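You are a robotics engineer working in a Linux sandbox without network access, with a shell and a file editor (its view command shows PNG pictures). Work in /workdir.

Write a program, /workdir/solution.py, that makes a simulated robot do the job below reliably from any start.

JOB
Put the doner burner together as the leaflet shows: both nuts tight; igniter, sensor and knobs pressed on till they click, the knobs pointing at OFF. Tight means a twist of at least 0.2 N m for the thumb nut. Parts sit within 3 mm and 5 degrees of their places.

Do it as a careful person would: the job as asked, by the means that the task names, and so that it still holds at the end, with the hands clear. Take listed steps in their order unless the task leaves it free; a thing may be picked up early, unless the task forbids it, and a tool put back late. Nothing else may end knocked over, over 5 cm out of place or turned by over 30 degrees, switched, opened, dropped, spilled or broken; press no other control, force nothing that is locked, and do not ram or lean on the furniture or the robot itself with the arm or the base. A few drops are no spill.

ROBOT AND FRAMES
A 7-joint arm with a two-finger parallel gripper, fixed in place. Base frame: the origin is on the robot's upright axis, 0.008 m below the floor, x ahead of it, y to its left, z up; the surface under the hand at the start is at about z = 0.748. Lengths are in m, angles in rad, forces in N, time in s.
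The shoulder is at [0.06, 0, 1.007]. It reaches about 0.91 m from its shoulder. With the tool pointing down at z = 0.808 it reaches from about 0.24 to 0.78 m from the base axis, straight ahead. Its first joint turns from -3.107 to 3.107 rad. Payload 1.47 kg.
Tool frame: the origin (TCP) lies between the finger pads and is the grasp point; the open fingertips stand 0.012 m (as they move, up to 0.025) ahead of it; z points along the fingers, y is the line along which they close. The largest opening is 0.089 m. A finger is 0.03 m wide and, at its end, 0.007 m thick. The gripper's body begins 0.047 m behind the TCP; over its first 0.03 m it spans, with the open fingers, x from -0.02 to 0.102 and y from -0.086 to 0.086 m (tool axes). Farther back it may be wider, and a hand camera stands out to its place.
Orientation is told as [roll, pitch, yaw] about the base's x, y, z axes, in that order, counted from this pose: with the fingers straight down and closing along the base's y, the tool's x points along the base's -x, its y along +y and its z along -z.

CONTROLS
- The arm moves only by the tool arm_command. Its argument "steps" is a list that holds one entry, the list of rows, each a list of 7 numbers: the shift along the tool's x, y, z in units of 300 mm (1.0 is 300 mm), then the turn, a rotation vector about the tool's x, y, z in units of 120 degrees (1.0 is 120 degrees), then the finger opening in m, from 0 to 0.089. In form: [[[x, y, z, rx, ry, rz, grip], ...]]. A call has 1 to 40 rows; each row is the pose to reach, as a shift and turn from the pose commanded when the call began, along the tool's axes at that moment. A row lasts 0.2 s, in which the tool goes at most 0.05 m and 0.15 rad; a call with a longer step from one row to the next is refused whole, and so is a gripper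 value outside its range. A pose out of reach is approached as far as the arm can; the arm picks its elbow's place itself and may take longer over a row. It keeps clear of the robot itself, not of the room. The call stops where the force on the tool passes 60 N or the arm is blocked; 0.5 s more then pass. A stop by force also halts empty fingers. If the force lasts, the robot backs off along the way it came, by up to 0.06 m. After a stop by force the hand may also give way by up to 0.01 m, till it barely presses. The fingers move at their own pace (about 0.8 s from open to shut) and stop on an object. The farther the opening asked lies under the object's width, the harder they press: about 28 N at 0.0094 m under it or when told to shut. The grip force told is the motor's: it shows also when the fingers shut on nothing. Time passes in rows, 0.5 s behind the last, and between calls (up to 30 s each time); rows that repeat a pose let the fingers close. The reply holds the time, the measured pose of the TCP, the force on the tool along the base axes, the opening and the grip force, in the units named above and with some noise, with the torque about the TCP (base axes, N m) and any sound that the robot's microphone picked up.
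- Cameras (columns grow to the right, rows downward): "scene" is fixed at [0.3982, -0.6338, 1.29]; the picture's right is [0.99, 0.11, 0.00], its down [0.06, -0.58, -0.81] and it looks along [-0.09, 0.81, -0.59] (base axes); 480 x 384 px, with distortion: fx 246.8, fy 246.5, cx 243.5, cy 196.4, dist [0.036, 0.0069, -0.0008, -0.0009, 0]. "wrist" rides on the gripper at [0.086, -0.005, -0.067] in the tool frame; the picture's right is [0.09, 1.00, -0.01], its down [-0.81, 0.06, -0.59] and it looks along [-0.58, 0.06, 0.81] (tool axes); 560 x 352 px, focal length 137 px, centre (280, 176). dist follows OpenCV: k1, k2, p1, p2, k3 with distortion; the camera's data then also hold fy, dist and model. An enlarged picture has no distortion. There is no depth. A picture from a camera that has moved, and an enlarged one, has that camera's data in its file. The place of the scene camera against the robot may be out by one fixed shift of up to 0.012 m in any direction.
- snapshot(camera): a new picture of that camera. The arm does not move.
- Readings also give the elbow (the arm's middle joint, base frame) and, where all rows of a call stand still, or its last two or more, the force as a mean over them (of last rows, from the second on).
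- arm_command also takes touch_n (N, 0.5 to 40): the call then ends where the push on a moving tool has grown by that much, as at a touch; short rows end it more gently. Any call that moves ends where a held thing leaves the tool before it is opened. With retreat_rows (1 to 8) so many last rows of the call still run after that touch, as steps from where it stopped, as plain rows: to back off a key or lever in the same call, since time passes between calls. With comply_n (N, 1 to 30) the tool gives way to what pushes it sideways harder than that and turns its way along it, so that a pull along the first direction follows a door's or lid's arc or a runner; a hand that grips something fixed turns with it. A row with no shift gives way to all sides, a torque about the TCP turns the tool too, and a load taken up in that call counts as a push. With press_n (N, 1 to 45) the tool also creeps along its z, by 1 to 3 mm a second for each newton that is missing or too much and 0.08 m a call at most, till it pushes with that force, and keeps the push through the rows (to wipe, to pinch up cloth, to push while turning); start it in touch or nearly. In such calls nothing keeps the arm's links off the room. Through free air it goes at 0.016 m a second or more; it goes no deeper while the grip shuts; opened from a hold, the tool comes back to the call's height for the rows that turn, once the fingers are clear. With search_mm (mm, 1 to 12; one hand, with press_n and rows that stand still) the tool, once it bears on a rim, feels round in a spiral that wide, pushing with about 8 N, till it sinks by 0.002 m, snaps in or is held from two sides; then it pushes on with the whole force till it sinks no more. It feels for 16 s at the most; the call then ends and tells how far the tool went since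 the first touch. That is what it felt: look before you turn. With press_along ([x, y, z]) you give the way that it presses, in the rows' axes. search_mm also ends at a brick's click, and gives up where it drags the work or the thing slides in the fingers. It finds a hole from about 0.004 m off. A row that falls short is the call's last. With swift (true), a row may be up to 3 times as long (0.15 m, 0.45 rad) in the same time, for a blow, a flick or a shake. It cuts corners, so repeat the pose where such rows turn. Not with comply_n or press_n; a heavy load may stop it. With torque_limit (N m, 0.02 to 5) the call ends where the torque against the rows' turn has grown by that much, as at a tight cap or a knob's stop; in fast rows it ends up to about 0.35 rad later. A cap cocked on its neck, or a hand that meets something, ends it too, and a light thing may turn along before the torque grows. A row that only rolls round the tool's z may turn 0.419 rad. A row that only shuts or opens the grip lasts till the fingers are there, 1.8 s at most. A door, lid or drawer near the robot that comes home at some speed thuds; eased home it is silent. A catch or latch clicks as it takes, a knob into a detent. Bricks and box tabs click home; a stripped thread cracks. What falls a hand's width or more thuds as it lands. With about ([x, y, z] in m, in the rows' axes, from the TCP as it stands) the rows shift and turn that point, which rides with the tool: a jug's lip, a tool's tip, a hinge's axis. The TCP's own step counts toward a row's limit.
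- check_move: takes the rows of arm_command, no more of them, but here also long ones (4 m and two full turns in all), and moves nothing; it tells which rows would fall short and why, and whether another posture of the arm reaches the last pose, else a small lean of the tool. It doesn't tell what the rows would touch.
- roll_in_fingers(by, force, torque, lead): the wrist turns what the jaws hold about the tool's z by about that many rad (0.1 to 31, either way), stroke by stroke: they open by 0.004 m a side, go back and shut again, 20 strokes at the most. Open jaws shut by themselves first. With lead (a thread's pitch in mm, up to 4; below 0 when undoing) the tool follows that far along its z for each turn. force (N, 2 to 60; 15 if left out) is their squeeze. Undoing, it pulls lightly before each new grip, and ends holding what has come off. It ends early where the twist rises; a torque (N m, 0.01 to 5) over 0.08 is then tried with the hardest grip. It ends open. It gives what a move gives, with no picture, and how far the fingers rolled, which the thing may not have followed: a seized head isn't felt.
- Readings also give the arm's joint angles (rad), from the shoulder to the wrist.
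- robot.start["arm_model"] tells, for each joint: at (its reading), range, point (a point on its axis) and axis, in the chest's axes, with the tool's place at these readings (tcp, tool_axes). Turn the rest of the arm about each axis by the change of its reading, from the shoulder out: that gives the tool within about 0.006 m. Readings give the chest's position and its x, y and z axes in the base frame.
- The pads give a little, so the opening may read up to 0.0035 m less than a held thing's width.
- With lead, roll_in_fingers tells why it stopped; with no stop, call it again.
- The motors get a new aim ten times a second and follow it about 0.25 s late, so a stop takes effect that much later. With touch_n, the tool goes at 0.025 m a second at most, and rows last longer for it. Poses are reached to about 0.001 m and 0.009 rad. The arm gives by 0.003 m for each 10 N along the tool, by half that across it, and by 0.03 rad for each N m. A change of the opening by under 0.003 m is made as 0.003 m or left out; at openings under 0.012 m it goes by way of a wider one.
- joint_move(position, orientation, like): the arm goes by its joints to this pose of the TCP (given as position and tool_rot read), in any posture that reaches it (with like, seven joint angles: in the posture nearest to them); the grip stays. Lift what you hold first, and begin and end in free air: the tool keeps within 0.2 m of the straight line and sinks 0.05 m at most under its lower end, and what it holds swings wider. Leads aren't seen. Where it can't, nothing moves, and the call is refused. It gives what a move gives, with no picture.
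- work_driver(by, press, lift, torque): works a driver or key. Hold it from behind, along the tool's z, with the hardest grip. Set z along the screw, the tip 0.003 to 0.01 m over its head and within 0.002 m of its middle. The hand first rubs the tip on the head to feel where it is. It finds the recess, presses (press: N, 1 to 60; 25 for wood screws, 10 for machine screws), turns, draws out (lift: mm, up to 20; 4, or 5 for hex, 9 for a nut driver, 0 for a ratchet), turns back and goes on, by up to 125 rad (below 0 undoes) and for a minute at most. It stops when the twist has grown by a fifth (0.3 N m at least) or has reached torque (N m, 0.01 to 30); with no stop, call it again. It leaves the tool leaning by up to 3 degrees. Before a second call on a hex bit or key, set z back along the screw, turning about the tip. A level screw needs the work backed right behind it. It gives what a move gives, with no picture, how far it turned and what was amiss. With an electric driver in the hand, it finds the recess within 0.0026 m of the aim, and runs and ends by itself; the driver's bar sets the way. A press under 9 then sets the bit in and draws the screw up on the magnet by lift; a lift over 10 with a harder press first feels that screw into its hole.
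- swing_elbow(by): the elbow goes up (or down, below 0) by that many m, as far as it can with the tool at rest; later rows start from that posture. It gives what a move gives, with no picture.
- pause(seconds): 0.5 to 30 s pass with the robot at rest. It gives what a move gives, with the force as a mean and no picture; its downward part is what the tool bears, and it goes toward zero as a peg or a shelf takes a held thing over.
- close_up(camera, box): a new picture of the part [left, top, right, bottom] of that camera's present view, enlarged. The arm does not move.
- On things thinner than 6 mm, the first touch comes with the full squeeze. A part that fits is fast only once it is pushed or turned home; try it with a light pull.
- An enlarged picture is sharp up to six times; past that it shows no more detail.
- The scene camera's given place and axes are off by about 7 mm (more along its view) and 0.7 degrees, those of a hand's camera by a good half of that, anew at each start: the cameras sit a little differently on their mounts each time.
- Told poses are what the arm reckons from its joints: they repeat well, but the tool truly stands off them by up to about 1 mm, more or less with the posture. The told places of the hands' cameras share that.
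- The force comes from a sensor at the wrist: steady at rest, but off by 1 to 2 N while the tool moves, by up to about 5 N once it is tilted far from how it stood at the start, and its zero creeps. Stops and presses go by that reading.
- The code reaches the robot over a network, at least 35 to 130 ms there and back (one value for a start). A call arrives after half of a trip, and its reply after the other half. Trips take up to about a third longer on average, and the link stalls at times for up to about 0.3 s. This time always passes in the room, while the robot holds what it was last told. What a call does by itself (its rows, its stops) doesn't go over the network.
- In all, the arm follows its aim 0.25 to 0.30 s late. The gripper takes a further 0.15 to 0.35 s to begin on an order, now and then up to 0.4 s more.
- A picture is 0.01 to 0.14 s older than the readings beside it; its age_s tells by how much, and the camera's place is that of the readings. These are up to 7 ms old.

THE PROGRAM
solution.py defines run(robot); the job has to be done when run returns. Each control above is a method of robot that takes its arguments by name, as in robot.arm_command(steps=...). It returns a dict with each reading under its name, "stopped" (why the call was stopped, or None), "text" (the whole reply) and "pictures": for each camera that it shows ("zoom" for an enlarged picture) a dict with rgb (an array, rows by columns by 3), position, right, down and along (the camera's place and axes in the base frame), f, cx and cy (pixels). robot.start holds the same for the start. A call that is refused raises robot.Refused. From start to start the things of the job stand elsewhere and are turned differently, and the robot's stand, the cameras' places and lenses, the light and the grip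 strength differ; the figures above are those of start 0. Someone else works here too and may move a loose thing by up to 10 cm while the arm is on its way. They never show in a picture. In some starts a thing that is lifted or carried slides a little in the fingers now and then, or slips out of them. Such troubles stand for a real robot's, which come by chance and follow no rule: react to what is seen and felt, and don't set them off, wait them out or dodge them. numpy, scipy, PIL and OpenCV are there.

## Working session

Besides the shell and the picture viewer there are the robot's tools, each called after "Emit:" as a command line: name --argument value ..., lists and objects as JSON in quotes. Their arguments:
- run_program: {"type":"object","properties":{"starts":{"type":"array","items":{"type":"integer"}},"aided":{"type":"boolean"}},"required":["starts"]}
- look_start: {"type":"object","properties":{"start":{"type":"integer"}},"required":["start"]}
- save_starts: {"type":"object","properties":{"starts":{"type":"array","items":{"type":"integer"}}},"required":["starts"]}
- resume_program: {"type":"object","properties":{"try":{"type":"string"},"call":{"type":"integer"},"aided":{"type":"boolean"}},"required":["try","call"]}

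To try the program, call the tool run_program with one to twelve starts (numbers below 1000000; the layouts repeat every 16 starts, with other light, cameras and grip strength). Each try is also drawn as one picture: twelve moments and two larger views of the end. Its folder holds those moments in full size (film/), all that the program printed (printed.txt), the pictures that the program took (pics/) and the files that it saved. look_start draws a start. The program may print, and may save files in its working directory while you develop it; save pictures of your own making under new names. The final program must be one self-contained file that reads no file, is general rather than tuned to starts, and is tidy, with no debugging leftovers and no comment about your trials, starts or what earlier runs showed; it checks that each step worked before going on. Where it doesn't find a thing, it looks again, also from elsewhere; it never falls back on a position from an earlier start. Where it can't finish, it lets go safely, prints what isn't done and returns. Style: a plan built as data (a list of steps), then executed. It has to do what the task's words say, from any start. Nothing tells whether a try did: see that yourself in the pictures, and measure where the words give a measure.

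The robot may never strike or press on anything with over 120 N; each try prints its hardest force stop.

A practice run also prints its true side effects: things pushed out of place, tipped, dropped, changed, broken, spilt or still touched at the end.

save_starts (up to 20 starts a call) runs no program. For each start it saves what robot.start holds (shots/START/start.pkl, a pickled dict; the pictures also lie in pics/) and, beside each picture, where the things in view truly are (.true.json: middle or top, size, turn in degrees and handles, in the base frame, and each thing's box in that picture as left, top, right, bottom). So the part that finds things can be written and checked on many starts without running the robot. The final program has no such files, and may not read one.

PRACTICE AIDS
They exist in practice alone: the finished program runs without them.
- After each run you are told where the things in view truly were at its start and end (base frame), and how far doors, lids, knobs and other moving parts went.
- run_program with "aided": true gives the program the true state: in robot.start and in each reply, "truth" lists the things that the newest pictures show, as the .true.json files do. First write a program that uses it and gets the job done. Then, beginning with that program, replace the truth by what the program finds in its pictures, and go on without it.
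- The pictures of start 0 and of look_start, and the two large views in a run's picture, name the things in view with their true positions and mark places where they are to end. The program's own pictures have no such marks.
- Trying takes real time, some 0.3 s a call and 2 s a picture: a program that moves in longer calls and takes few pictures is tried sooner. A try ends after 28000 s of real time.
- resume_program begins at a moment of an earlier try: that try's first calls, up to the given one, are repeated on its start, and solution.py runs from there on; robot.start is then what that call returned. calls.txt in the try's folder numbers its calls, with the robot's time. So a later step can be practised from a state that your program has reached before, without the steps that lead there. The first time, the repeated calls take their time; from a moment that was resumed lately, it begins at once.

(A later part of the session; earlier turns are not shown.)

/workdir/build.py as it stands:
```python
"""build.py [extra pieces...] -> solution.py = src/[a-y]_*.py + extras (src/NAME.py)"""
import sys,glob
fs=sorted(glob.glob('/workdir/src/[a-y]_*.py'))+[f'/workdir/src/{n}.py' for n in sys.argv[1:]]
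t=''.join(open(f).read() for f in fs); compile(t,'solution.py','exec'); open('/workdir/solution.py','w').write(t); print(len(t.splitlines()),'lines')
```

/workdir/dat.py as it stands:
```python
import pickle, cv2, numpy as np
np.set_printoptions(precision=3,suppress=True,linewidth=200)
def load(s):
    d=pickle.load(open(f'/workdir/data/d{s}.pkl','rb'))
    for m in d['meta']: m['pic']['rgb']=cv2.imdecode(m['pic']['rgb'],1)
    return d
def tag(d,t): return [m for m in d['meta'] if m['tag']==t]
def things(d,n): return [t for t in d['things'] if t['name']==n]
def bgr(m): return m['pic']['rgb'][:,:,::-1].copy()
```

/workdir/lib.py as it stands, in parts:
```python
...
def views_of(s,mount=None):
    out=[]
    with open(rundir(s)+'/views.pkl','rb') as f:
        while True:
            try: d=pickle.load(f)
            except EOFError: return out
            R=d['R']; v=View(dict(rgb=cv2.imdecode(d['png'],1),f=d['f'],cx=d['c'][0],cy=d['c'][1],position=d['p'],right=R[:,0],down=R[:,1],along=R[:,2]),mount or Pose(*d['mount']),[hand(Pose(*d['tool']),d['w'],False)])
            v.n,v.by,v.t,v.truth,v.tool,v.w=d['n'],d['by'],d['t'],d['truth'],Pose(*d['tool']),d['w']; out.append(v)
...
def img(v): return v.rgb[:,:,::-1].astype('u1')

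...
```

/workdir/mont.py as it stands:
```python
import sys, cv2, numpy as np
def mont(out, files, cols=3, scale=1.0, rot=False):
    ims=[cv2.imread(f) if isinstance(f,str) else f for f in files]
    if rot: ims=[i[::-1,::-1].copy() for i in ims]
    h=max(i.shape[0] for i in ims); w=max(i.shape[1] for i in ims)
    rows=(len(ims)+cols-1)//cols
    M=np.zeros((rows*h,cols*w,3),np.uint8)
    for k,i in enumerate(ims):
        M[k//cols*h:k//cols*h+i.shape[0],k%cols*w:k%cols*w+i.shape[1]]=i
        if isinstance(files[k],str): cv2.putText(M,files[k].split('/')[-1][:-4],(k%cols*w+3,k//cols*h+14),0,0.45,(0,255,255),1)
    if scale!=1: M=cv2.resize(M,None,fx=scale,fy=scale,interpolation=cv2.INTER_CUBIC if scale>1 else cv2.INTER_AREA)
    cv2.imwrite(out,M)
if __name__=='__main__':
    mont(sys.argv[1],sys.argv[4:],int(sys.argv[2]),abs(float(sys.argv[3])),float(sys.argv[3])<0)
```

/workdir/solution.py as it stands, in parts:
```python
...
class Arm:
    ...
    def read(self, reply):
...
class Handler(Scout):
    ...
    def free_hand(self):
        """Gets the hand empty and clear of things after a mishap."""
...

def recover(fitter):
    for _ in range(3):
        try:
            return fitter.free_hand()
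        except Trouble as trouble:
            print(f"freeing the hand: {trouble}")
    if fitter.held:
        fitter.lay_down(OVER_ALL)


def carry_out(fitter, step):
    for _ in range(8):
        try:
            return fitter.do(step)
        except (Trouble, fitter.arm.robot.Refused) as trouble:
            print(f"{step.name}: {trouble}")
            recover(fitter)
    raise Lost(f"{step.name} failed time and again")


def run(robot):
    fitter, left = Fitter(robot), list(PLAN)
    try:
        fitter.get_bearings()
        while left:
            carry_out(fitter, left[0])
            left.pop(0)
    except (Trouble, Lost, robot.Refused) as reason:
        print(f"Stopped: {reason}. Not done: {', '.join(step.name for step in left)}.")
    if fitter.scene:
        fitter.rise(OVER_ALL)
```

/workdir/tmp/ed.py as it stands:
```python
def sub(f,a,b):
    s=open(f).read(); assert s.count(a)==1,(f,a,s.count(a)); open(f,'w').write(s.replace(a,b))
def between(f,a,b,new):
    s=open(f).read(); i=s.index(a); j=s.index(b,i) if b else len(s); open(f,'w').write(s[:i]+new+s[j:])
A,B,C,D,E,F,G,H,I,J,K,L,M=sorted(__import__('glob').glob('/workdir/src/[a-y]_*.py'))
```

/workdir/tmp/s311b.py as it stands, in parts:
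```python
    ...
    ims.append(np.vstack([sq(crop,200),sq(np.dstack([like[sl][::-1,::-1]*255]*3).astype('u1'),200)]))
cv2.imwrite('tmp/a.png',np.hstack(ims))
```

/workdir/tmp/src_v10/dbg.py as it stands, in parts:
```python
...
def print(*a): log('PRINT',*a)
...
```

Emit:
run_program --starts '[4,6,7,8,9,10,11,12,13,14,15]' --aided true

```text
start 4: the program ran to its end; ended at 7 s after 5 calls; force stops 0; side effects: none; picture: runs/047_start4/film.png
truly, at the start (base frame, m): burner case middle [0.678, 0.143, 0.788], turned -88.0 degrees; burner tile middle [0.71, 0.513, 0.75], turned -97.0 degrees; burner tile middle [0.426, 0.462, 0.75], turned -149.0 degrees; burner tile middle [0.568, 0.521, 0.75], turned -44.0 degrees; burner tile middle [0.345, 0.214, 0.75], turned -25.0 degrees; burner guard middle [0.498, 0.118, 0.759], turned 105.0 degrees; spacer middle [0.441, 0.007, 0.754], turned -97.0 degrees; spacer middle [0.366, -0.063, 0.754], turned -54.0 degrees; thumb nut middle [0.724, -0.133, 0.758], turned -93.0 degrees; gas knob middle [0.639, -0.244, 0.765], turned -57.0 degrees; spark igniter middle [0.64, -0.31, 0.777], turned -4.0 degrees; thumb nut middle [0.43, -0.144, 0.75], turned 124.0 degrees; gas knob middle [0.556, -0.414, 0.757], turned -156.0 degrees; flame sensor middle [0.689, -0.231, 0.777], turned 18.0 degrees; guard rest middle [0.521, 0.13, 0.75], turned -77.0 degrees
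truly, at the end (base frame, m): burner case middle [0.678, 0.143, 0.788], turned -88.0 degrees; burner tile middle [0.71, 0.513, 0.75], turned -97.0 degrees; burner tile middle [0.426, 0.462, 0.75], turned -149.0 degrees; burner tile middle [0.568, 0.521, 0.75], turned -44.0 degrees; burner tile middle [0.345, 0.214, 0.75], turned -25.0 degrees; burner guard middle [0.498, 0.118, 0.759], turned 105.0 degrees; spacer middle [0.441, 0.007, 0.754], turned -97.0 degrees; spacer middle [0.366, -0.063, 0.754], turned -54.0 degrees; thumb nut middle [0.724, -0.133, 0.758], turned -93.0 degrees; gas knob middle [0.639, -0.244, 0.765], turned -57.0 degrees; spark igniter middle [0.64, -0.31, 0.777], turned -4.0 degrees; thumb nut middle [0.43, -0.144, 0.75], turned 124.0 degrees; gas knob middle [0.556, -0.414, 0.757], turned -156.0 degrees; flame sensor middle [0.689, -0.231, 0.777], turned 18.0 degrees; guard rest middle [0.521, 0.13, 0.75], turned -77.0 degrees

start 6: the program ran to its end; ended at 7 s after 5 calls; force stops 0; side effects: none; picture: runs/047_start6/film.png
truly, at the start (base frame, m): burner case middle [0.678, 0.138, 0.793], turned -80.0 degrees; burner tile middle [0.605, 0.526, 0.753], turned 151.0 degrees; burner tile middle [0.594, 0.443, 0.753], turned -33.0 degrees; burner tile middle [0.513, 0.38, 0.753], turned -2.0 degrees; burner tile middle [0.378, 0.187, 0.753], turned -12.0 degrees; burner guard middle [0.474, 0.124, 0.764], turned 87.0 degrees; spacer middle [0.493, -0.129, 0.766], turned -79.0 degrees; spacer middle [0.74, -0.291, 0.757], turned -171.0 degrees; thumb nut middle [0.482, -0.213, 0.761], turned -171.0 degrees; gas knob middle [0.548, -0.21, 0.769], turned 32.0 degrees; spark igniter middle [0.625, -0.23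, 0.781], turned 138.0 degrees; thumb nut middle [0.322, -0.283, 0.753], turned 114.0 degrees; gas knob middle [0.581, -0.324, 0.769], turned -35.0 degrees; flame sensor middle [0.61, -0.303, 0.781], turned 61.0 degrees; guard rest middle [0.487, 0.114, 0.753], turned -80.0 degrees; parts board middle [0.566, -0.227, 0.757], turned -73.0 degrees
truly, at the end (base frame, m): burner case middle [0.678, 0.138, 0.793], turned -80.0 degrees; burner tile middle [0.605, 0.526, 0.753], turned 151.0 degrees; burner tile middle [0.594, 0.443, 0.753], turned -33.0 degrees; burner tile middle [0.513, 0.38, 0.753], turned -2.0 degrees; burner tile middle [0.378, 0.187, 0.753], turned -12.0 degrees; burner guard middle [0.474, 0.124, 0.764], turned 87.0 degrees; spacer middle [0.493, -0.129, 0.766], turned -79.0 degrees; spacer middle [0.74, -0.291, 0.757], turned -171.0 degrees; thumb nut middle [0.482, -0.213, 0.761], turned -171.0 degrees; gas knob middle [0.548, -0.21, 0.769], turned 32.0 degrees; spark igniter middle [0.625, -0.23, 0.781], turned 138.0 degrees; thumb nut middle [0.322, -0.283, 0.753], turned 114.0 degrees; gas knob middle [0.581, -0.324, 0.769], turned -35.0 degrees; flame sensor middle [0.61, -0.303, 0.781], turned 61.0 degrees; guard rest middle [0.487, 0.114, 0.753], turned -80.0 degrees

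start 7: the program ran to its end; ended at 9 s after 6 calls; force stops 0; side effects: none; picture: runs/047_start7/film.png
truly, at the start (base frame, m): burner case middle [0.656, 0.205, 0.791], turned -84.0 degrees; burner tile middle [0.473, 0.682, 0.754], turned 43.0 degrees; burner tile middle [0.709, 0.5, 0.754], turned -161.0 degrees; burner tile middle [0.31, 0.418, 0.754], turned -37.0 degrees; burner tile middle [0.547, 0.479, 0.754], turned -9.0 degrees; burner guard middle [0.507, 0.182, 0.767], turned -91.0 degrees; thumb nut middle [0.408, -0.204, 0.755], turned 69.0 degrees; gas knob middle [0.492, -0.183, 0.761], turned -140.0 degrees; spark igniter middle [0.671, -0.195, 0.78], turned 10.0 degrees; thumb nut middle [0.42, 0.116, 0.755], turned 6.0 degrees; gas knob middle [0.64, -0.231, 0.769], turned -50.0 degrees; flame sensor middle [0.713, -0.215, 0.78], turned 79.0 degrees; parts board middle [0.62, -0.175, 0.759], turned -65.0 degrees
truly, at the end (base frame, m): burner case middle [0.656, 0.205, 0.791], turned -84.0 degrees; burner tile middle [0.473, 0.682, 0.754], turned 43.0 degrees; burner tile middle [0.709, 0.5, 0.754], turned -161.0 degrees; burner tile middle [0.31, 0.418, 0.754], turned -37.0 degrees; burner tile middle [0.547, 0.479, 0.754], turned -9.0 degrees; burner guard middle [0.507, 0.182, 0.767], turned -91.0 degrees; spacer middle [0.644, -0.034, 0.759], turned -124.0 degrees; spacer middle [0.778, -0.038, 0.759], turned 15.0 degrees; thumb nut middle [0.408, -0.204, 0.755], turned 69.0 degrees; gas knob middle [0.492, -0.183, 0.761], turned -140.0 degrees; thumb nut middle [0.42, 0.116, 0.755], turned 6.0 degrees; gas knob middle [0.64, -0.231, 0.769], turned -50.0 degrees; flame sensor middle [0.713, -0.215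, 0.78], turned 79.0 degrees; guard rest middle [0.499, 0.172, 0.756], turned -69.0 degrees; burner leaflet middle [0.895, 0.182, 0.891], turned -76.0 degrees

start 8: the program ran to its end; ended at 7 s after 5 calls; force stops 0; side effects: none; picture: runs/047_start8/film.png
truly, at the start (base frame, m): burner case middle [0.725, 0.194, 0.792], turned -73.0 degrees; burner tile middle [0.438, 0.471, 0.755], turned -44.0 degrees; burner tile middle [0.682, 0.459, 0.755], turned -125.0 degrees; burner tile middle [0.344, 0.226, 0.755], turned 30.0 degrees; burner tile middle [0.467, 0.629, 0.755], turned 122.0 degrees; burner guard middle [0.517, 0.262, 0.766], turned -96.0 degrees; spacer middle [0.523, -0.252, 0.76], turned 158.0 degrees; spacer middle [0.62, -0.015, 0.76], turned -13.0 degrees; thumb nut middle [0.744, -0.092, 0.764], turned -104.0 degrees; gas knob middle [0.55, -0.112, 0.763], turned -166.0 degrees; spark igniter middle [0.717, -0.154, 0.781], turned -49.0 degrees; thumb nut middle [0.835, -0.109, 0.756], turned -124.0 degrees; gas knob middle [0.627, -0.259, 0.77], turned 16.0 degrees; flame sensor middle [0.753, -0.22, 0.781], turned 95.0 degrees; guard rest middle [0.537, 0.266, 0.756], turned -86.0 degrees
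truly, at the end (base frame, m): burner case middle [0.725, 0.194, 0.792], turned -73.0 degrees; burner tile middle [0.438, 0.471, 0.755], turned -44.0 degrees; burner tile middle [0.682, 0.459, 0.755], turned -125.0 degrees; burner tile middle [0.344, 0.226, 0.755], turned 30.0 degrees; burner tile middle [0.467, 0.629, 0.755], turned 122.0 degrees; burner guard middle [0.517, 0.262, 0.766], turned -96.0 degrees; spacer middle [0.523, -0.252, 0.76], turned 158.0 degrees; spacer middle [0.62, -0.015, 0.76], turned -13.0 degrees; thumb nut middle [0.744, -0.092, 0.764], turned -104.0 degrees; gas knob middle [0.55, -0.112, 0.763], turned -166.0 degrees; spark igniter middle [0.717, -0.154, 0.781], turned -49.0 degrees; thumb nut middle [0.835, -0.109, 0.756], turned -124.0 degrees; gas knob middle [0.627, -0.259, 0.77], turned 16.0 degrees; flame sensor middle [0.753, -0.22, 0.781], turned 95.0 degrees; guard rest middle [0.537, 0.266, 0.756], turned -86.0 degrees

start 9: the program ran to its end; ended at 7 s after 5 calls; force stops 0; side effects: none; picture: runs/047_start9/film.png
truly, at the start (base frame, m): burner case middle [0.709, 0.038, 0.793], turned -92.0 degrees; burner tile middle [0.519, 0.399, 0.755], turned 79.0 degrees; burner tile middle [0.385, 0.11, 0.755], turned 13.0 degrees; burner tile middle [0.511, 0.263, 0.755], turned 142.0 degrees; burner tile middle [0.629, 0.404, 0.755], turned -86.0 degrees; burner guard middle [0.535, 0.022, 0.767], turned 113.0 degrees; spacer middle [0.439, -0.005, 0.76], turned 130.0 degrees; spacer middle [0.724, -0.378, 0.76], turned -22.0 degrees; thumb nut middle [0.753, -0.258, 0.756], turned 45.0 degrees; gas knob middle [0.516, -0.254, 0.77], turned -168.0 degrees; spark igniter middle [0.595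, -0.392, 0.782], turned -113.0 degrees; thumb nut middle [0.489, -0.012, 0.756], turned 118.0 degrees; gas knob middle [0.62, -0.462, 0.763], turned -117.0 degrees; flame sensor middle [0.597, -0.299, 0.782], turned 80.0 degrees; guard rest middle [0.554, 0.027, 0.756], turned -80.0 degrees
truly, at the end (base frame, m): burner case middle [0.709, 0.038, 0.793], turned -92.0 degrees; burner tile middle [0.519, 0.399, 0.755], turned 79.0 degrees; burner tile middle [0.385, 0.11, 0.755], turned 13.0 degrees; burner tile middle [0.511, 0.263, 0.755], turned 142.0 degrees; burner tile middle [0.629, 0.404, 0.755], turned -86.0 degrees; burner guard middle [0.535, 0.022, 0.767], turned 113.0 degrees; spacer middle [0.439, -0.005, 0.76], turned 130.0 degrees; spacer middle [0.724, -0.378, 0.76], turned -22.0 degrees; thumb nut middle [0.753, -0.258, 0.756], turned 45.0 degrees; gas knob middle [0.516, -0.254, 0.77], turned -168.0 degrees; spark igniter middle [0.595, -0.392, 0.782], turned -113.0 degrees; thumb nut middle [0.489, -0.012, 0.756], turned 118.0 degrees; gas knob middle [0.62, -0.462, 0.763], turned -117.0 degrees; flame sensor middle [0.597, -0.299, 0.782], turned 80.0 degrees; guard rest middle [0.554, 0.027, 0.756], turned -80.0 degrees

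start 10: the program ran to its end; ended at 8 s after 5 calls; force stops 0; side effects: none; picture: runs/047_start10/film.png
truly, at the start (base frame, m): burner case middle [0.723, 0.026, 0.778], turned -85.0 degrees; burner tile middle [0.592, 0.542, 0.738], turned -160.0 degrees; burner tile middle [0.763, 0.371, 0.738], turned -91.0 degrees; burner tile middle [0.444, 0.381, 0.738], turned -8.0 degrees; burner tile middle [0.629, 0.341, 0.738], turned -35.0 degrees; burner guard middle [0.55, 0.078, 0.75], turned 83.0 degrees; spacer middle [0.503, -0.153, 0.743], turned -39.0 degrees; spacer middle [0.382, -0.31, 0.743], turned 161.0 degrees; thumb nut middle [0.759, -0.297, 0.739], turned -57.0 degrees; gas knob middle [0.624, -0.366, 0.754], turned -52.0 degrees; spark igniter middle [0.687, -0.369, 0.766], turned 158.0 degrees; thumb nut middle [0.594, -0.256, 0.747], turned -117.0 degrees; gas knob middle [0.549, -0.477, 0.746], turned 153.0 degrees; flame sensor middle [0.67, -0.304, 0.766], turned -55.0 degrees; parts board middle [0.606, -0.306, 0.743], turned -73.0 degrees; guard rest middle [0.55, 0.078, 0.739], turned -97.0 degrees
truly, at the end (base frame, m): burner case middle [0.723, 0.026, 0.778], turned -85.0 degrees; burner tile middle [0.592, 0.542, 0.738], turned -160.0 degrees; burner tile middle [0.763, 0.371, 0.738], turned -91.0 degrees; burner tile middle [0.444, 0.381, 0.738], turned -8.0 degrees; burner tile middle [0.629, 0.341, 0.738], turned -35.0 degrees; burner guard middle [0.55, 0.078, 0.75], turned 83.0 degrees; spacer middle [0.503, -0.153, 0.743], turned -39.0 degrees; spacer middle [0.382, -0.31, 0.743], turned 161.0 degrees; thumb nut middle [0.759, -0.297, 0.739], turned -57.0 degrees; gas knob middle [0.624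, -0.366, 0.754], turned -52.0 degrees; spark igniter middle [0.687, -0.369, 0.766], turned 158.0 degrees; thumb nut middle [0.594, -0.256, 0.747], turned -117.0 degrees; gas knob middle [0.549, -0.477, 0.746], turned 153.0 degrees; flame sensor middle [0.67, -0.304, 0.766], turned -55.0 degrees; guard rest middle [0.55, 0.078, 0.739], turned -97.0 degrees

start 11: the program ran to its end; ended at 7 s after 5 calls; force stops 0; side effects: none; picture: runs/047_start11/film.png
truly, at the start (base frame, m): burner case middle [0.649, 0.099, 0.777], turned -64.0 degrees; burner tile middle [0.355, 0.44, 0.738], turned -44.0 degrees; burner tile middle [0.754, 0.421, 0.738], turned -36.0 degrees; burner tile middle [0.659, 0.355, 0.738], turned 155.0 degrees; burner tile middle [0.531, 0.398, 0.738], turned -7.0 degrees; burner guard middle [0.456, 0.095, 0.75], turned 103.0 degrees; spacer middle [0.527, -0.105, 0.742], turned -84.0 degrees; spacer middle [0.528, -0.393, 0.742], turned -148.0 degrees; thumb nut middle [0.463, -0.45, 0.738], turned 146.0 degrees; gas knob middle [0.344, -0.25, 0.745], turned 162.0 degrees; spark igniter middle [0.694, -0.357, 0.765], turned 56.0 degrees; thumb nut middle [0.421, -0.386, 0.738], turned -51.0 degrees; gas knob middle [0.631, -0.373, 0.753], turned -22.0 degrees; flame sensor middle [0.719, -0.375, 0.765], turned -119.0 degrees; guard rest middle [0.442, 0.118, 0.738], turned -72.0 degrees; parts board middle [0.648, -0.333, 0.742], turned -55.0 degrees
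truly, at the end (base frame, m): burner case middle [0.649, 0.099, 0.777], turned -64.0 degrees; burner tile middle [0.355, 0.44, 0.738], turned -44.0 degrees; burner tile middle [0.754, 0.421, 0.738], turned -36.0 degrees; burner tile middle [0.659, 0.355, 0.738], turned 155.0 degrees; burner tile middle [0.531, 0.398, 0.738], turned -7.0 degrees; burner guard middle [0.456, 0.095, 0.75], turned 103.0 degrees; spacer middle [0.527, -0.105, 0.742], turned -84.0 degrees; spacer middle [0.528, -0.393, 0.742], turned -148.0 degrees; thumb nut middle [0.463, -0.45, 0.738], turned 146.0 degrees; gas knob middle [0.344, -0.25, 0.745], turned 162.0 degrees; thumb nut middle [0.421, -0.386, 0.738], turned -51.0 degrees; gas knob middle [0.631, -0.373, 0.753], turned -22.0 degrees; guard rest middle [0.442, 0.118, 0.738], turned -72.0 degrees

start 12: the program ran to its end; ended at 8 s after 5 calls; force stops 0; side effects: none; picture: runs/047_start12/film.png
truly, at the start (base frame, m): burner case middle [0.698, -0.09, 0.784], turned -84.0 degrees; burner tile middle [0.637, 0.158, 0.744], turned 86.0 degrees; burner tile middle [0.709, 0.233, 0.744], turned -52.0 degrees; burner tile middle [0.633, 0.283, 0.744], turned 135.0 degrees; burner tile middle [0.336, 0.062, 0.744], turned 71.0 degrees; burner guard middle [0.516, -0.096, 0.756], turned 88.0 degrees; spacer middle [0.462, -0.196, 0.749], turned 55.0 degrees; spacer middle [0.454, -0.275, 0.749], turned 105.0 degrees; thumb nut middle [0.729, -0.359, 0.745], turned 96.0 degrees; gas knob middle [0.501, -0.425, 0.761], turned -119.0 degrees; spark igniter middle [0.609, -0.474, 0.773], turned -102.0 degrees; thumb nut middle [0.438, -0.353, 0.745], turned -79.0 degrees; gas knob middle [0.4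, -0.479, 0.752], turned 93.0 degrees; flame sensor middle [0.574, -0.551, 0.773], turned 1.0 degrees; guard rest middle [0.533, -0.084, 0.745], turned -89.0 degrees
truly, at the end (base frame, m): burner case middle [0.698, -0.09, 0.784], turned -84.0 degrees; burner tile middle [0.637, 0.158, 0.744], turned 86.0 degrees; burner tile middle [0.709, 0.233, 0.744], turned -52.0 degrees; burner tile middle [0.633, 0.283, 0.744], turned 135.0 degrees; burner tile middle [0.336, 0.062, 0.744], turned 71.0 degrees; burner guard middle [0.516, -0.096, 0.756], turned 88.0 degrees; spacer middle [0.462, -0.196, 0.749], turned 55.0 degrees; spacer middle [0.454, -0.275, 0.749], turned 105.0 degrees; thumb nut middle [0.729, -0.359, 0.745], turned 96.0 degrees; gas knob middle [0.501, -0.425, 0.761], turned -119.0 degrees; spark igniter middle [0.609, -0.474, 0.773], turned -102.0 degrees; thumb nut middle [0.438, -0.353, 0.745], turned -79.0 degrees; gas knob middle [0.4, -0.479, 0.752], turned 93.0 degrees; guard rest middle [0.533, -0.084, 0.745], turned -89.0 degrees

start 13: the program ran to its end; ended at 7 s after 5 calls; force stops 0; side effects: none; picture: runs/047_start13/film.png
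truly, at the start (base frame, m): burner case middle [0.655, 0.205, 0.785], turned -90.0 degrees; burner tile middle [0.421, 0.466, 0.746], turned -171.0 degrees; burner tile middle [0.314, 0.566, 0.746], turned 135.0 degrees; burner tile middle [0.365, 0.213, 0.746], turned -49.0 degrees; burner tile middle [0.615, 0.531, 0.746], turned -48.0 degrees; burner guard middle [0.508, 0.222, 0.758], turned -94.0 degrees; spacer middle [0.505, -0.354, 0.75], turned 18.0 degrees; spacer middle [0.703, -0.069, 0.75], turned 68.0 degrees; thumb nut middle [0.592, -0.1, 0.755], turned -152.0 degrees; gas knob middle [0.463, -0.175, 0.754], turned -159.0 degrees; spark igniter middle [0.679, -0.228, 0.774], turned -115.0 degrees; thumb nut middle [0.86, -0.068, 0.746], turned -86.0 degrees; gas knob middle [0.591, -0.356, 0.754], turned -97.0 degrees; flame sensor middle [0.645, -0.177, 0.774], turned 49.0 degrees; guard rest middle [0.514, 0.216, 0.747], turned -86.0 degrees; parts board middle [0.618, -0.161, 0.75], turned -61.0 degrees
truly, at the end (base frame, m): burner case middle [0.655, 0.205, 0.785], turned -90.0 degrees; burner tile middle [0.421, 0.466, 0.746], turned -171.0 degrees; burner tile middle [0.314, 0.566, 0.746], turned 135.0 degrees; burner tile middle [0.365, 0.213, 0.746], turned -49.0 degrees; burner tile middle [0.615, 0.531, 0.746], turned -48.0 degrees; burner guard middle [0.508, 0.222, 0.758], turned -94.0 degrees; spacer middle [0.505, -0.354, 0.75], turned 18.0 degrees; spacer middle [0.703, -0.069, 0.75], turned 68.0 degrees; thumb nut middle [0.592, -0.1, 0.755], turned -152.0 degrees; gas knob middle [0.463, -0.175, 0.754], turned -159.0 degrees; spark igniter middle [0.679, -0.228, 0.774], turned -115.0 degrees; thumb nut middle [0.86,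 -0.068, 0.746], turned -86.0 degrees; gas knob middle [0.591, -0.356, 0.754], turned -97.0 degrees; flame sensor middle [0.645, -0.177, 0.774], turned 49.0 degrees; guard rest middle [0.514, 0.216, 0.747], turned -86.0 degrees

start 14: the program ran to its end; ended at 7 s after 5 calls; force stops 0; side effects: none; picture: runs/047_start14/film.png
truly, at the start (base frame, m): burner case middle [0.7, 0.169, 0.791], turned -72.0 degrees; burner tile middle [0.561, 0.454, 0.752], turned 101.0 degrees; burner tile middle [0.298, 0.396, 0.752], turned 51.0 degrees; burner tile middle [0.543, 0.586, 0.752], turned 178.0 degrees; burner tile middle [0.777, 0.412, 0.752], turned 78.0 degrees; burner guard middle [0.492, 0.218, 0.763], turned 89.0 degrees; spacer middle [0.758, -0.152, 0.756], turned 15.0 degrees; spacer middle [0.503, -0.281, 0.756], turned -125.0 degrees; thumb nut middle [0.835, -0.163, 0.752], turned 84.0 degrees; gas knob middle [0.562, -0.266, 0.768], turned -37.0 degrees; spark igniter middle [0.651, -0.299, 0.779], turned 148.0 degrees; thumb nut middle [0.392, -0.25, 0.752], turned 177.0 degrees; gas knob middle [0.494, -0.343, 0.76], turned 7.0 degrees; flame sensor middle [0.65, -0.239, 0.779], turned -3.0 degrees; guard rest middle [0.492, 0.218, 0.752], turned -91.0 degrees; parts board middle [0.61, -0.238, 0.756], turned -94.0 degrees
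truly, at the end (base frame, m): burner case middle [0.7, 0.169, 0.791], turned -72.0 degrees; burner tile middle [0.561, 0.454, 0.752], turned 101.0 degrees; burner tile middle [0.298, 0.396, 0.752], turned 51.0 degrees; burner tile middle [0.543, 0.586, 0.752], turned 178.0 degrees; burner tile middle [0.777, 0.412, 0.752], turned 78.0 degrees; burner guard middle [0.492, 0.218, 0.763], turned 89.0 degrees; spacer middle [0.758, -0.152, 0.756], turned 15.0 degrees; spacer middle [0.503, -0.281, 0.756], turned -125.0 degrees; thumb nut middle [0.835, -0.163, 0.752], turned 84.0 degrees; gas knob middle [0.562, -0.266, 0.768], turned -37.0 degrees; spark igniter middle [0.651, -0.299, 0.779], turned 148.0 degrees; thumb nut middle [0.392, -0.25, 0.752], turned 177.0 degrees; gas knob middle [0.494, -0.343, 0.76], turned 7.0 degrees; flame sensor middle [0.65, -0.239, 0.779], turned -3.0 degrees; guard rest middle [0.492, 0.218, 0.752], turned -91.0 degrees

start 15: the program ran to its end; ended at 7 s after 5 calls; force stops 0; side effects: none; picture: runs/047_start15/film.png
truly, at the start (base frame, m): burner case middle [0.701, -0.066, 0.781], turned -80.0 degrees; burner tile middle [0.548, 0.196, 0.743], turned 69.0 degrees; burner tile middle [0.33, 0.118, 0.743], turned -14.0 degrees; burner tile middle [0.556, 0.43, 0.743], turned 60.0 degrees; burner tile middle [0.654, 0.291, 0.743], turned 158.0 degrees; burner guard middle [0.54, -0.052, 0.754], turned -94.0 degrees; spacer middle [0.522, -0.26, 0.747], turned 67.0 degrees; spacer middle [0.474, -0.363, 0.747], turned -80.0 degrees; thumb nut middle [0.467, -0.2, 0.744], turned 175.0 degrees; gas knob middle [0.579, -0.428, 0.758], turned -96.0 degrees; spark igniter middle [0.631, -0.462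, 0.769], turned -47.0 degrees; thumb nut middle [0.363, -0.038, 0.744], turned -2.0 degrees; gas knob middle [0.351, -0.461, 0.75], turned -8.0 degrees; flame sensor middle [0.66, -0.424, 0.769], turned -137.0 degrees; guard rest middle [0.531, -0.027, 0.743], turned -81.0 degrees; parts board middle [0.609, -0.4, 0.747], turned -99.0 degrees
truly, at the end (base frame, m): burner case middle [0.701, -0.066, 0.781], turned -80.0 degrees; burner tile middle [0.548, 0.196, 0.743], turned 69.0 degrees; burner tile middle [0.33, 0.118, 0.743], turned -14.0 degrees; burner tile middle [0.556, 0.43, 0.743], turned 60.0 degrees; burner tile middle [0.654, 0.291, 0.743], turned 158.0 degrees; burner guard middle [0.54, -0.052, 0.754], turned -94.0 degrees; spacer middle [0.522, -0.26, 0.747], turned 67.0 degrees; spacer middle [0.474, -0.363, 0.747], turned -80.0 degrees; thumb nut middle [0.467, -0.2, 0.744], turned 175.0 degrees; gas knob middle [0.579, -0.428, 0.758], turned -96.0 degrees; spark igniter middle [0.631, -0.462, 0.769], turned -47.0 degrees; thumb nut middle [0.363, -0.038, 0.744], turned -2.0 degrees; gas knob middle [0.351, -0.461, 0.75], turned -8.0 degrees; flame sensor middle [0.66, -0.424, 0.769], turned -137.0 degrees; guard rest middle [0.531, -0.027, 0.743], turned -81.0 degrees
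```

```bash
cd /workdir && python3 - <<'E'
from lib import *
ims=[]
for r in ['046_start2']+[f'047_start{s}' for s in (4,6,7,8,9,10,11,12,13,14,15)]:
    im=cv2.resize(np.rot90(img(views_of(r)[0]))[130:400],None,fx=1.25,fy=1.25,interpolation=cv2.INTER_CUBIC).copy(); cv2.putText(im,r[4:],(4,16),0,0.6,(0,0,255),2); ims.append(im)
cv2.imwrite('tmp/a.png',np.vstack([np.hstack(ims[i:i+4]) for i in range(0,12,4)]))
E
python3 build.py
```

```text
2102 lines
```

View /workdir/tmp/a.png

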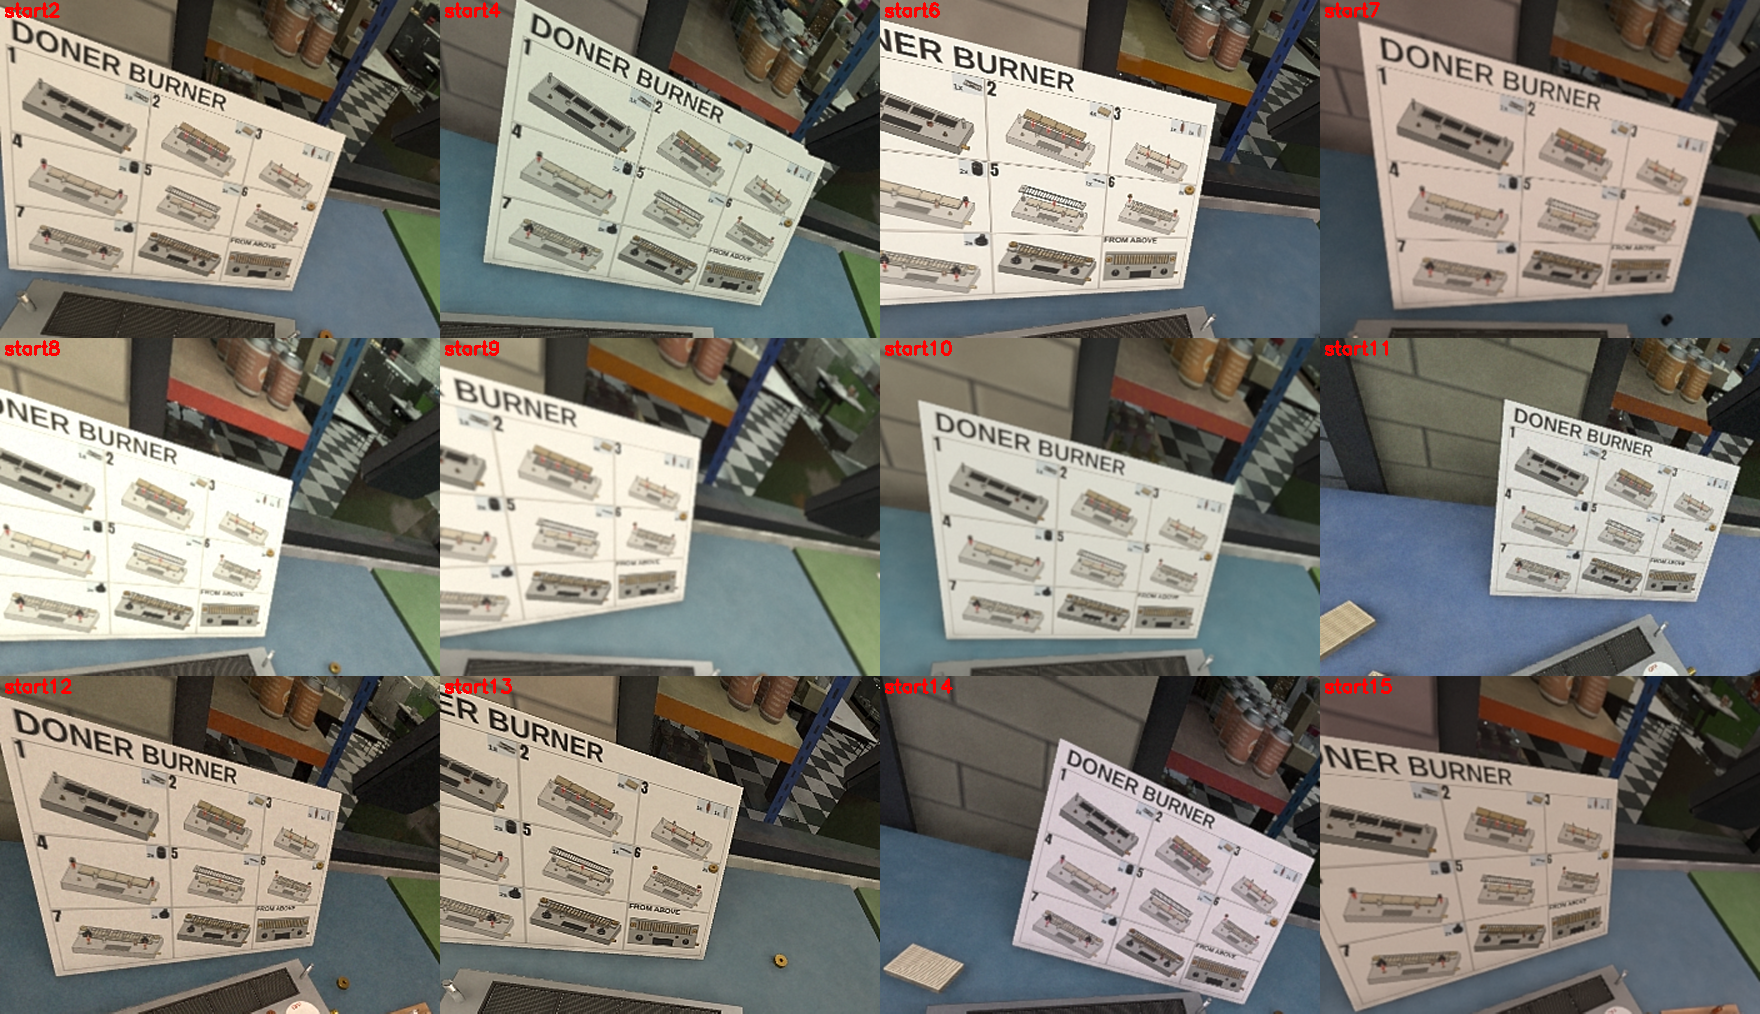

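```bash
cd /workdir && python3 - <<'EOF'
exec(open('/workdir/tmp/ed.py').read())
sub(M,'''def recover(fitter):
    for _ in range(3):
        try:
            return fitter.free_hand()
        except Trouble as trouble:
''','''def recover(fitter):
    """Empties the hand: onto a free spot if that can be done, else onto whatever is under it."""
    for _ in range(3):
        try:
            return fitter.free_hand()
        except (Trouble, fitter.arm.robot.Refused) as trouble:
''')
sub(M,'''def carry_out(fitter, step):
''','''def carry_out(fitter, step):
    """Does a step, and takes it up again after each mishap."""
''')
sub(M,'''            left.pop(0)
''','''            left.pop(0)
        print("The burner is put together.")
''')
EOF
python3 build.py && awk 'length>120{print FNR": "length}' solution.py; python3 tmp/unused.py; tail -42 solution.py; cp -r src tmp/src_v11; md5sum solution.py
```

```text
2105 lines
never loaded: ['_', '__mul__', 'click', 'run', 'screw']
contour unused {'step', 'eye'}
undefined {'trouble', 'reason'}
    gaps = np.flatnonzero(np.diff([roll(tool) for tool in tools]) > 0.4) + 1
    arc = max(np.split(np.arange(len(tools)), gaps), key=len)
    arc = arc[max(0, (len(arc) - 17) // 2):][:17]
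    return tools[arc[0]], (len(arc) - 1) * np.pi / 12


# ---------------------------------------------------------------- the job

def recover(fitter):
    """Empties the hand: onto a free spot if that can be done, else onto whatever is under it."""
    for _ in range(3):
        try:
            return fitter.free_hand()
        except (Trouble, fitter.arm.robot.Refused) as trouble:
            print(f"freeing the hand: {trouble}")
    if fitter.held:
        fitter.lay_down(OVER_ALL)


def carry_out(fitter, step):
    """Does a step, and takes it up again after each mishap."""
    for _ in range(8):
        try:
            return fitter.do(step)
        except (Trouble, fitter.arm.robot.Refused) as trouble:
            print(f"{step.name}: {trouble}")
            recover(fitter)
    raise Lost(f"{step.name} failed time and again")


def run(robot):
    fitter, left = Fitter(robot), list(PLAN)
    try:
        fitter.get_bearings()
        while left:
            carry_out(fitter, left[0])
            left.pop(0)
        print("The burner is put together.")
    except (Trouble, Lost, robot.Refused) as reason:
        print(f"Stopped: {reason}. Not done: {', '.join(step.name for step in left)}.")
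    if fitter.scene:
        fitter.rise(OVER_ALL)
7da1870edcd5fae77cc9eed87764f6e4  solution.py
```

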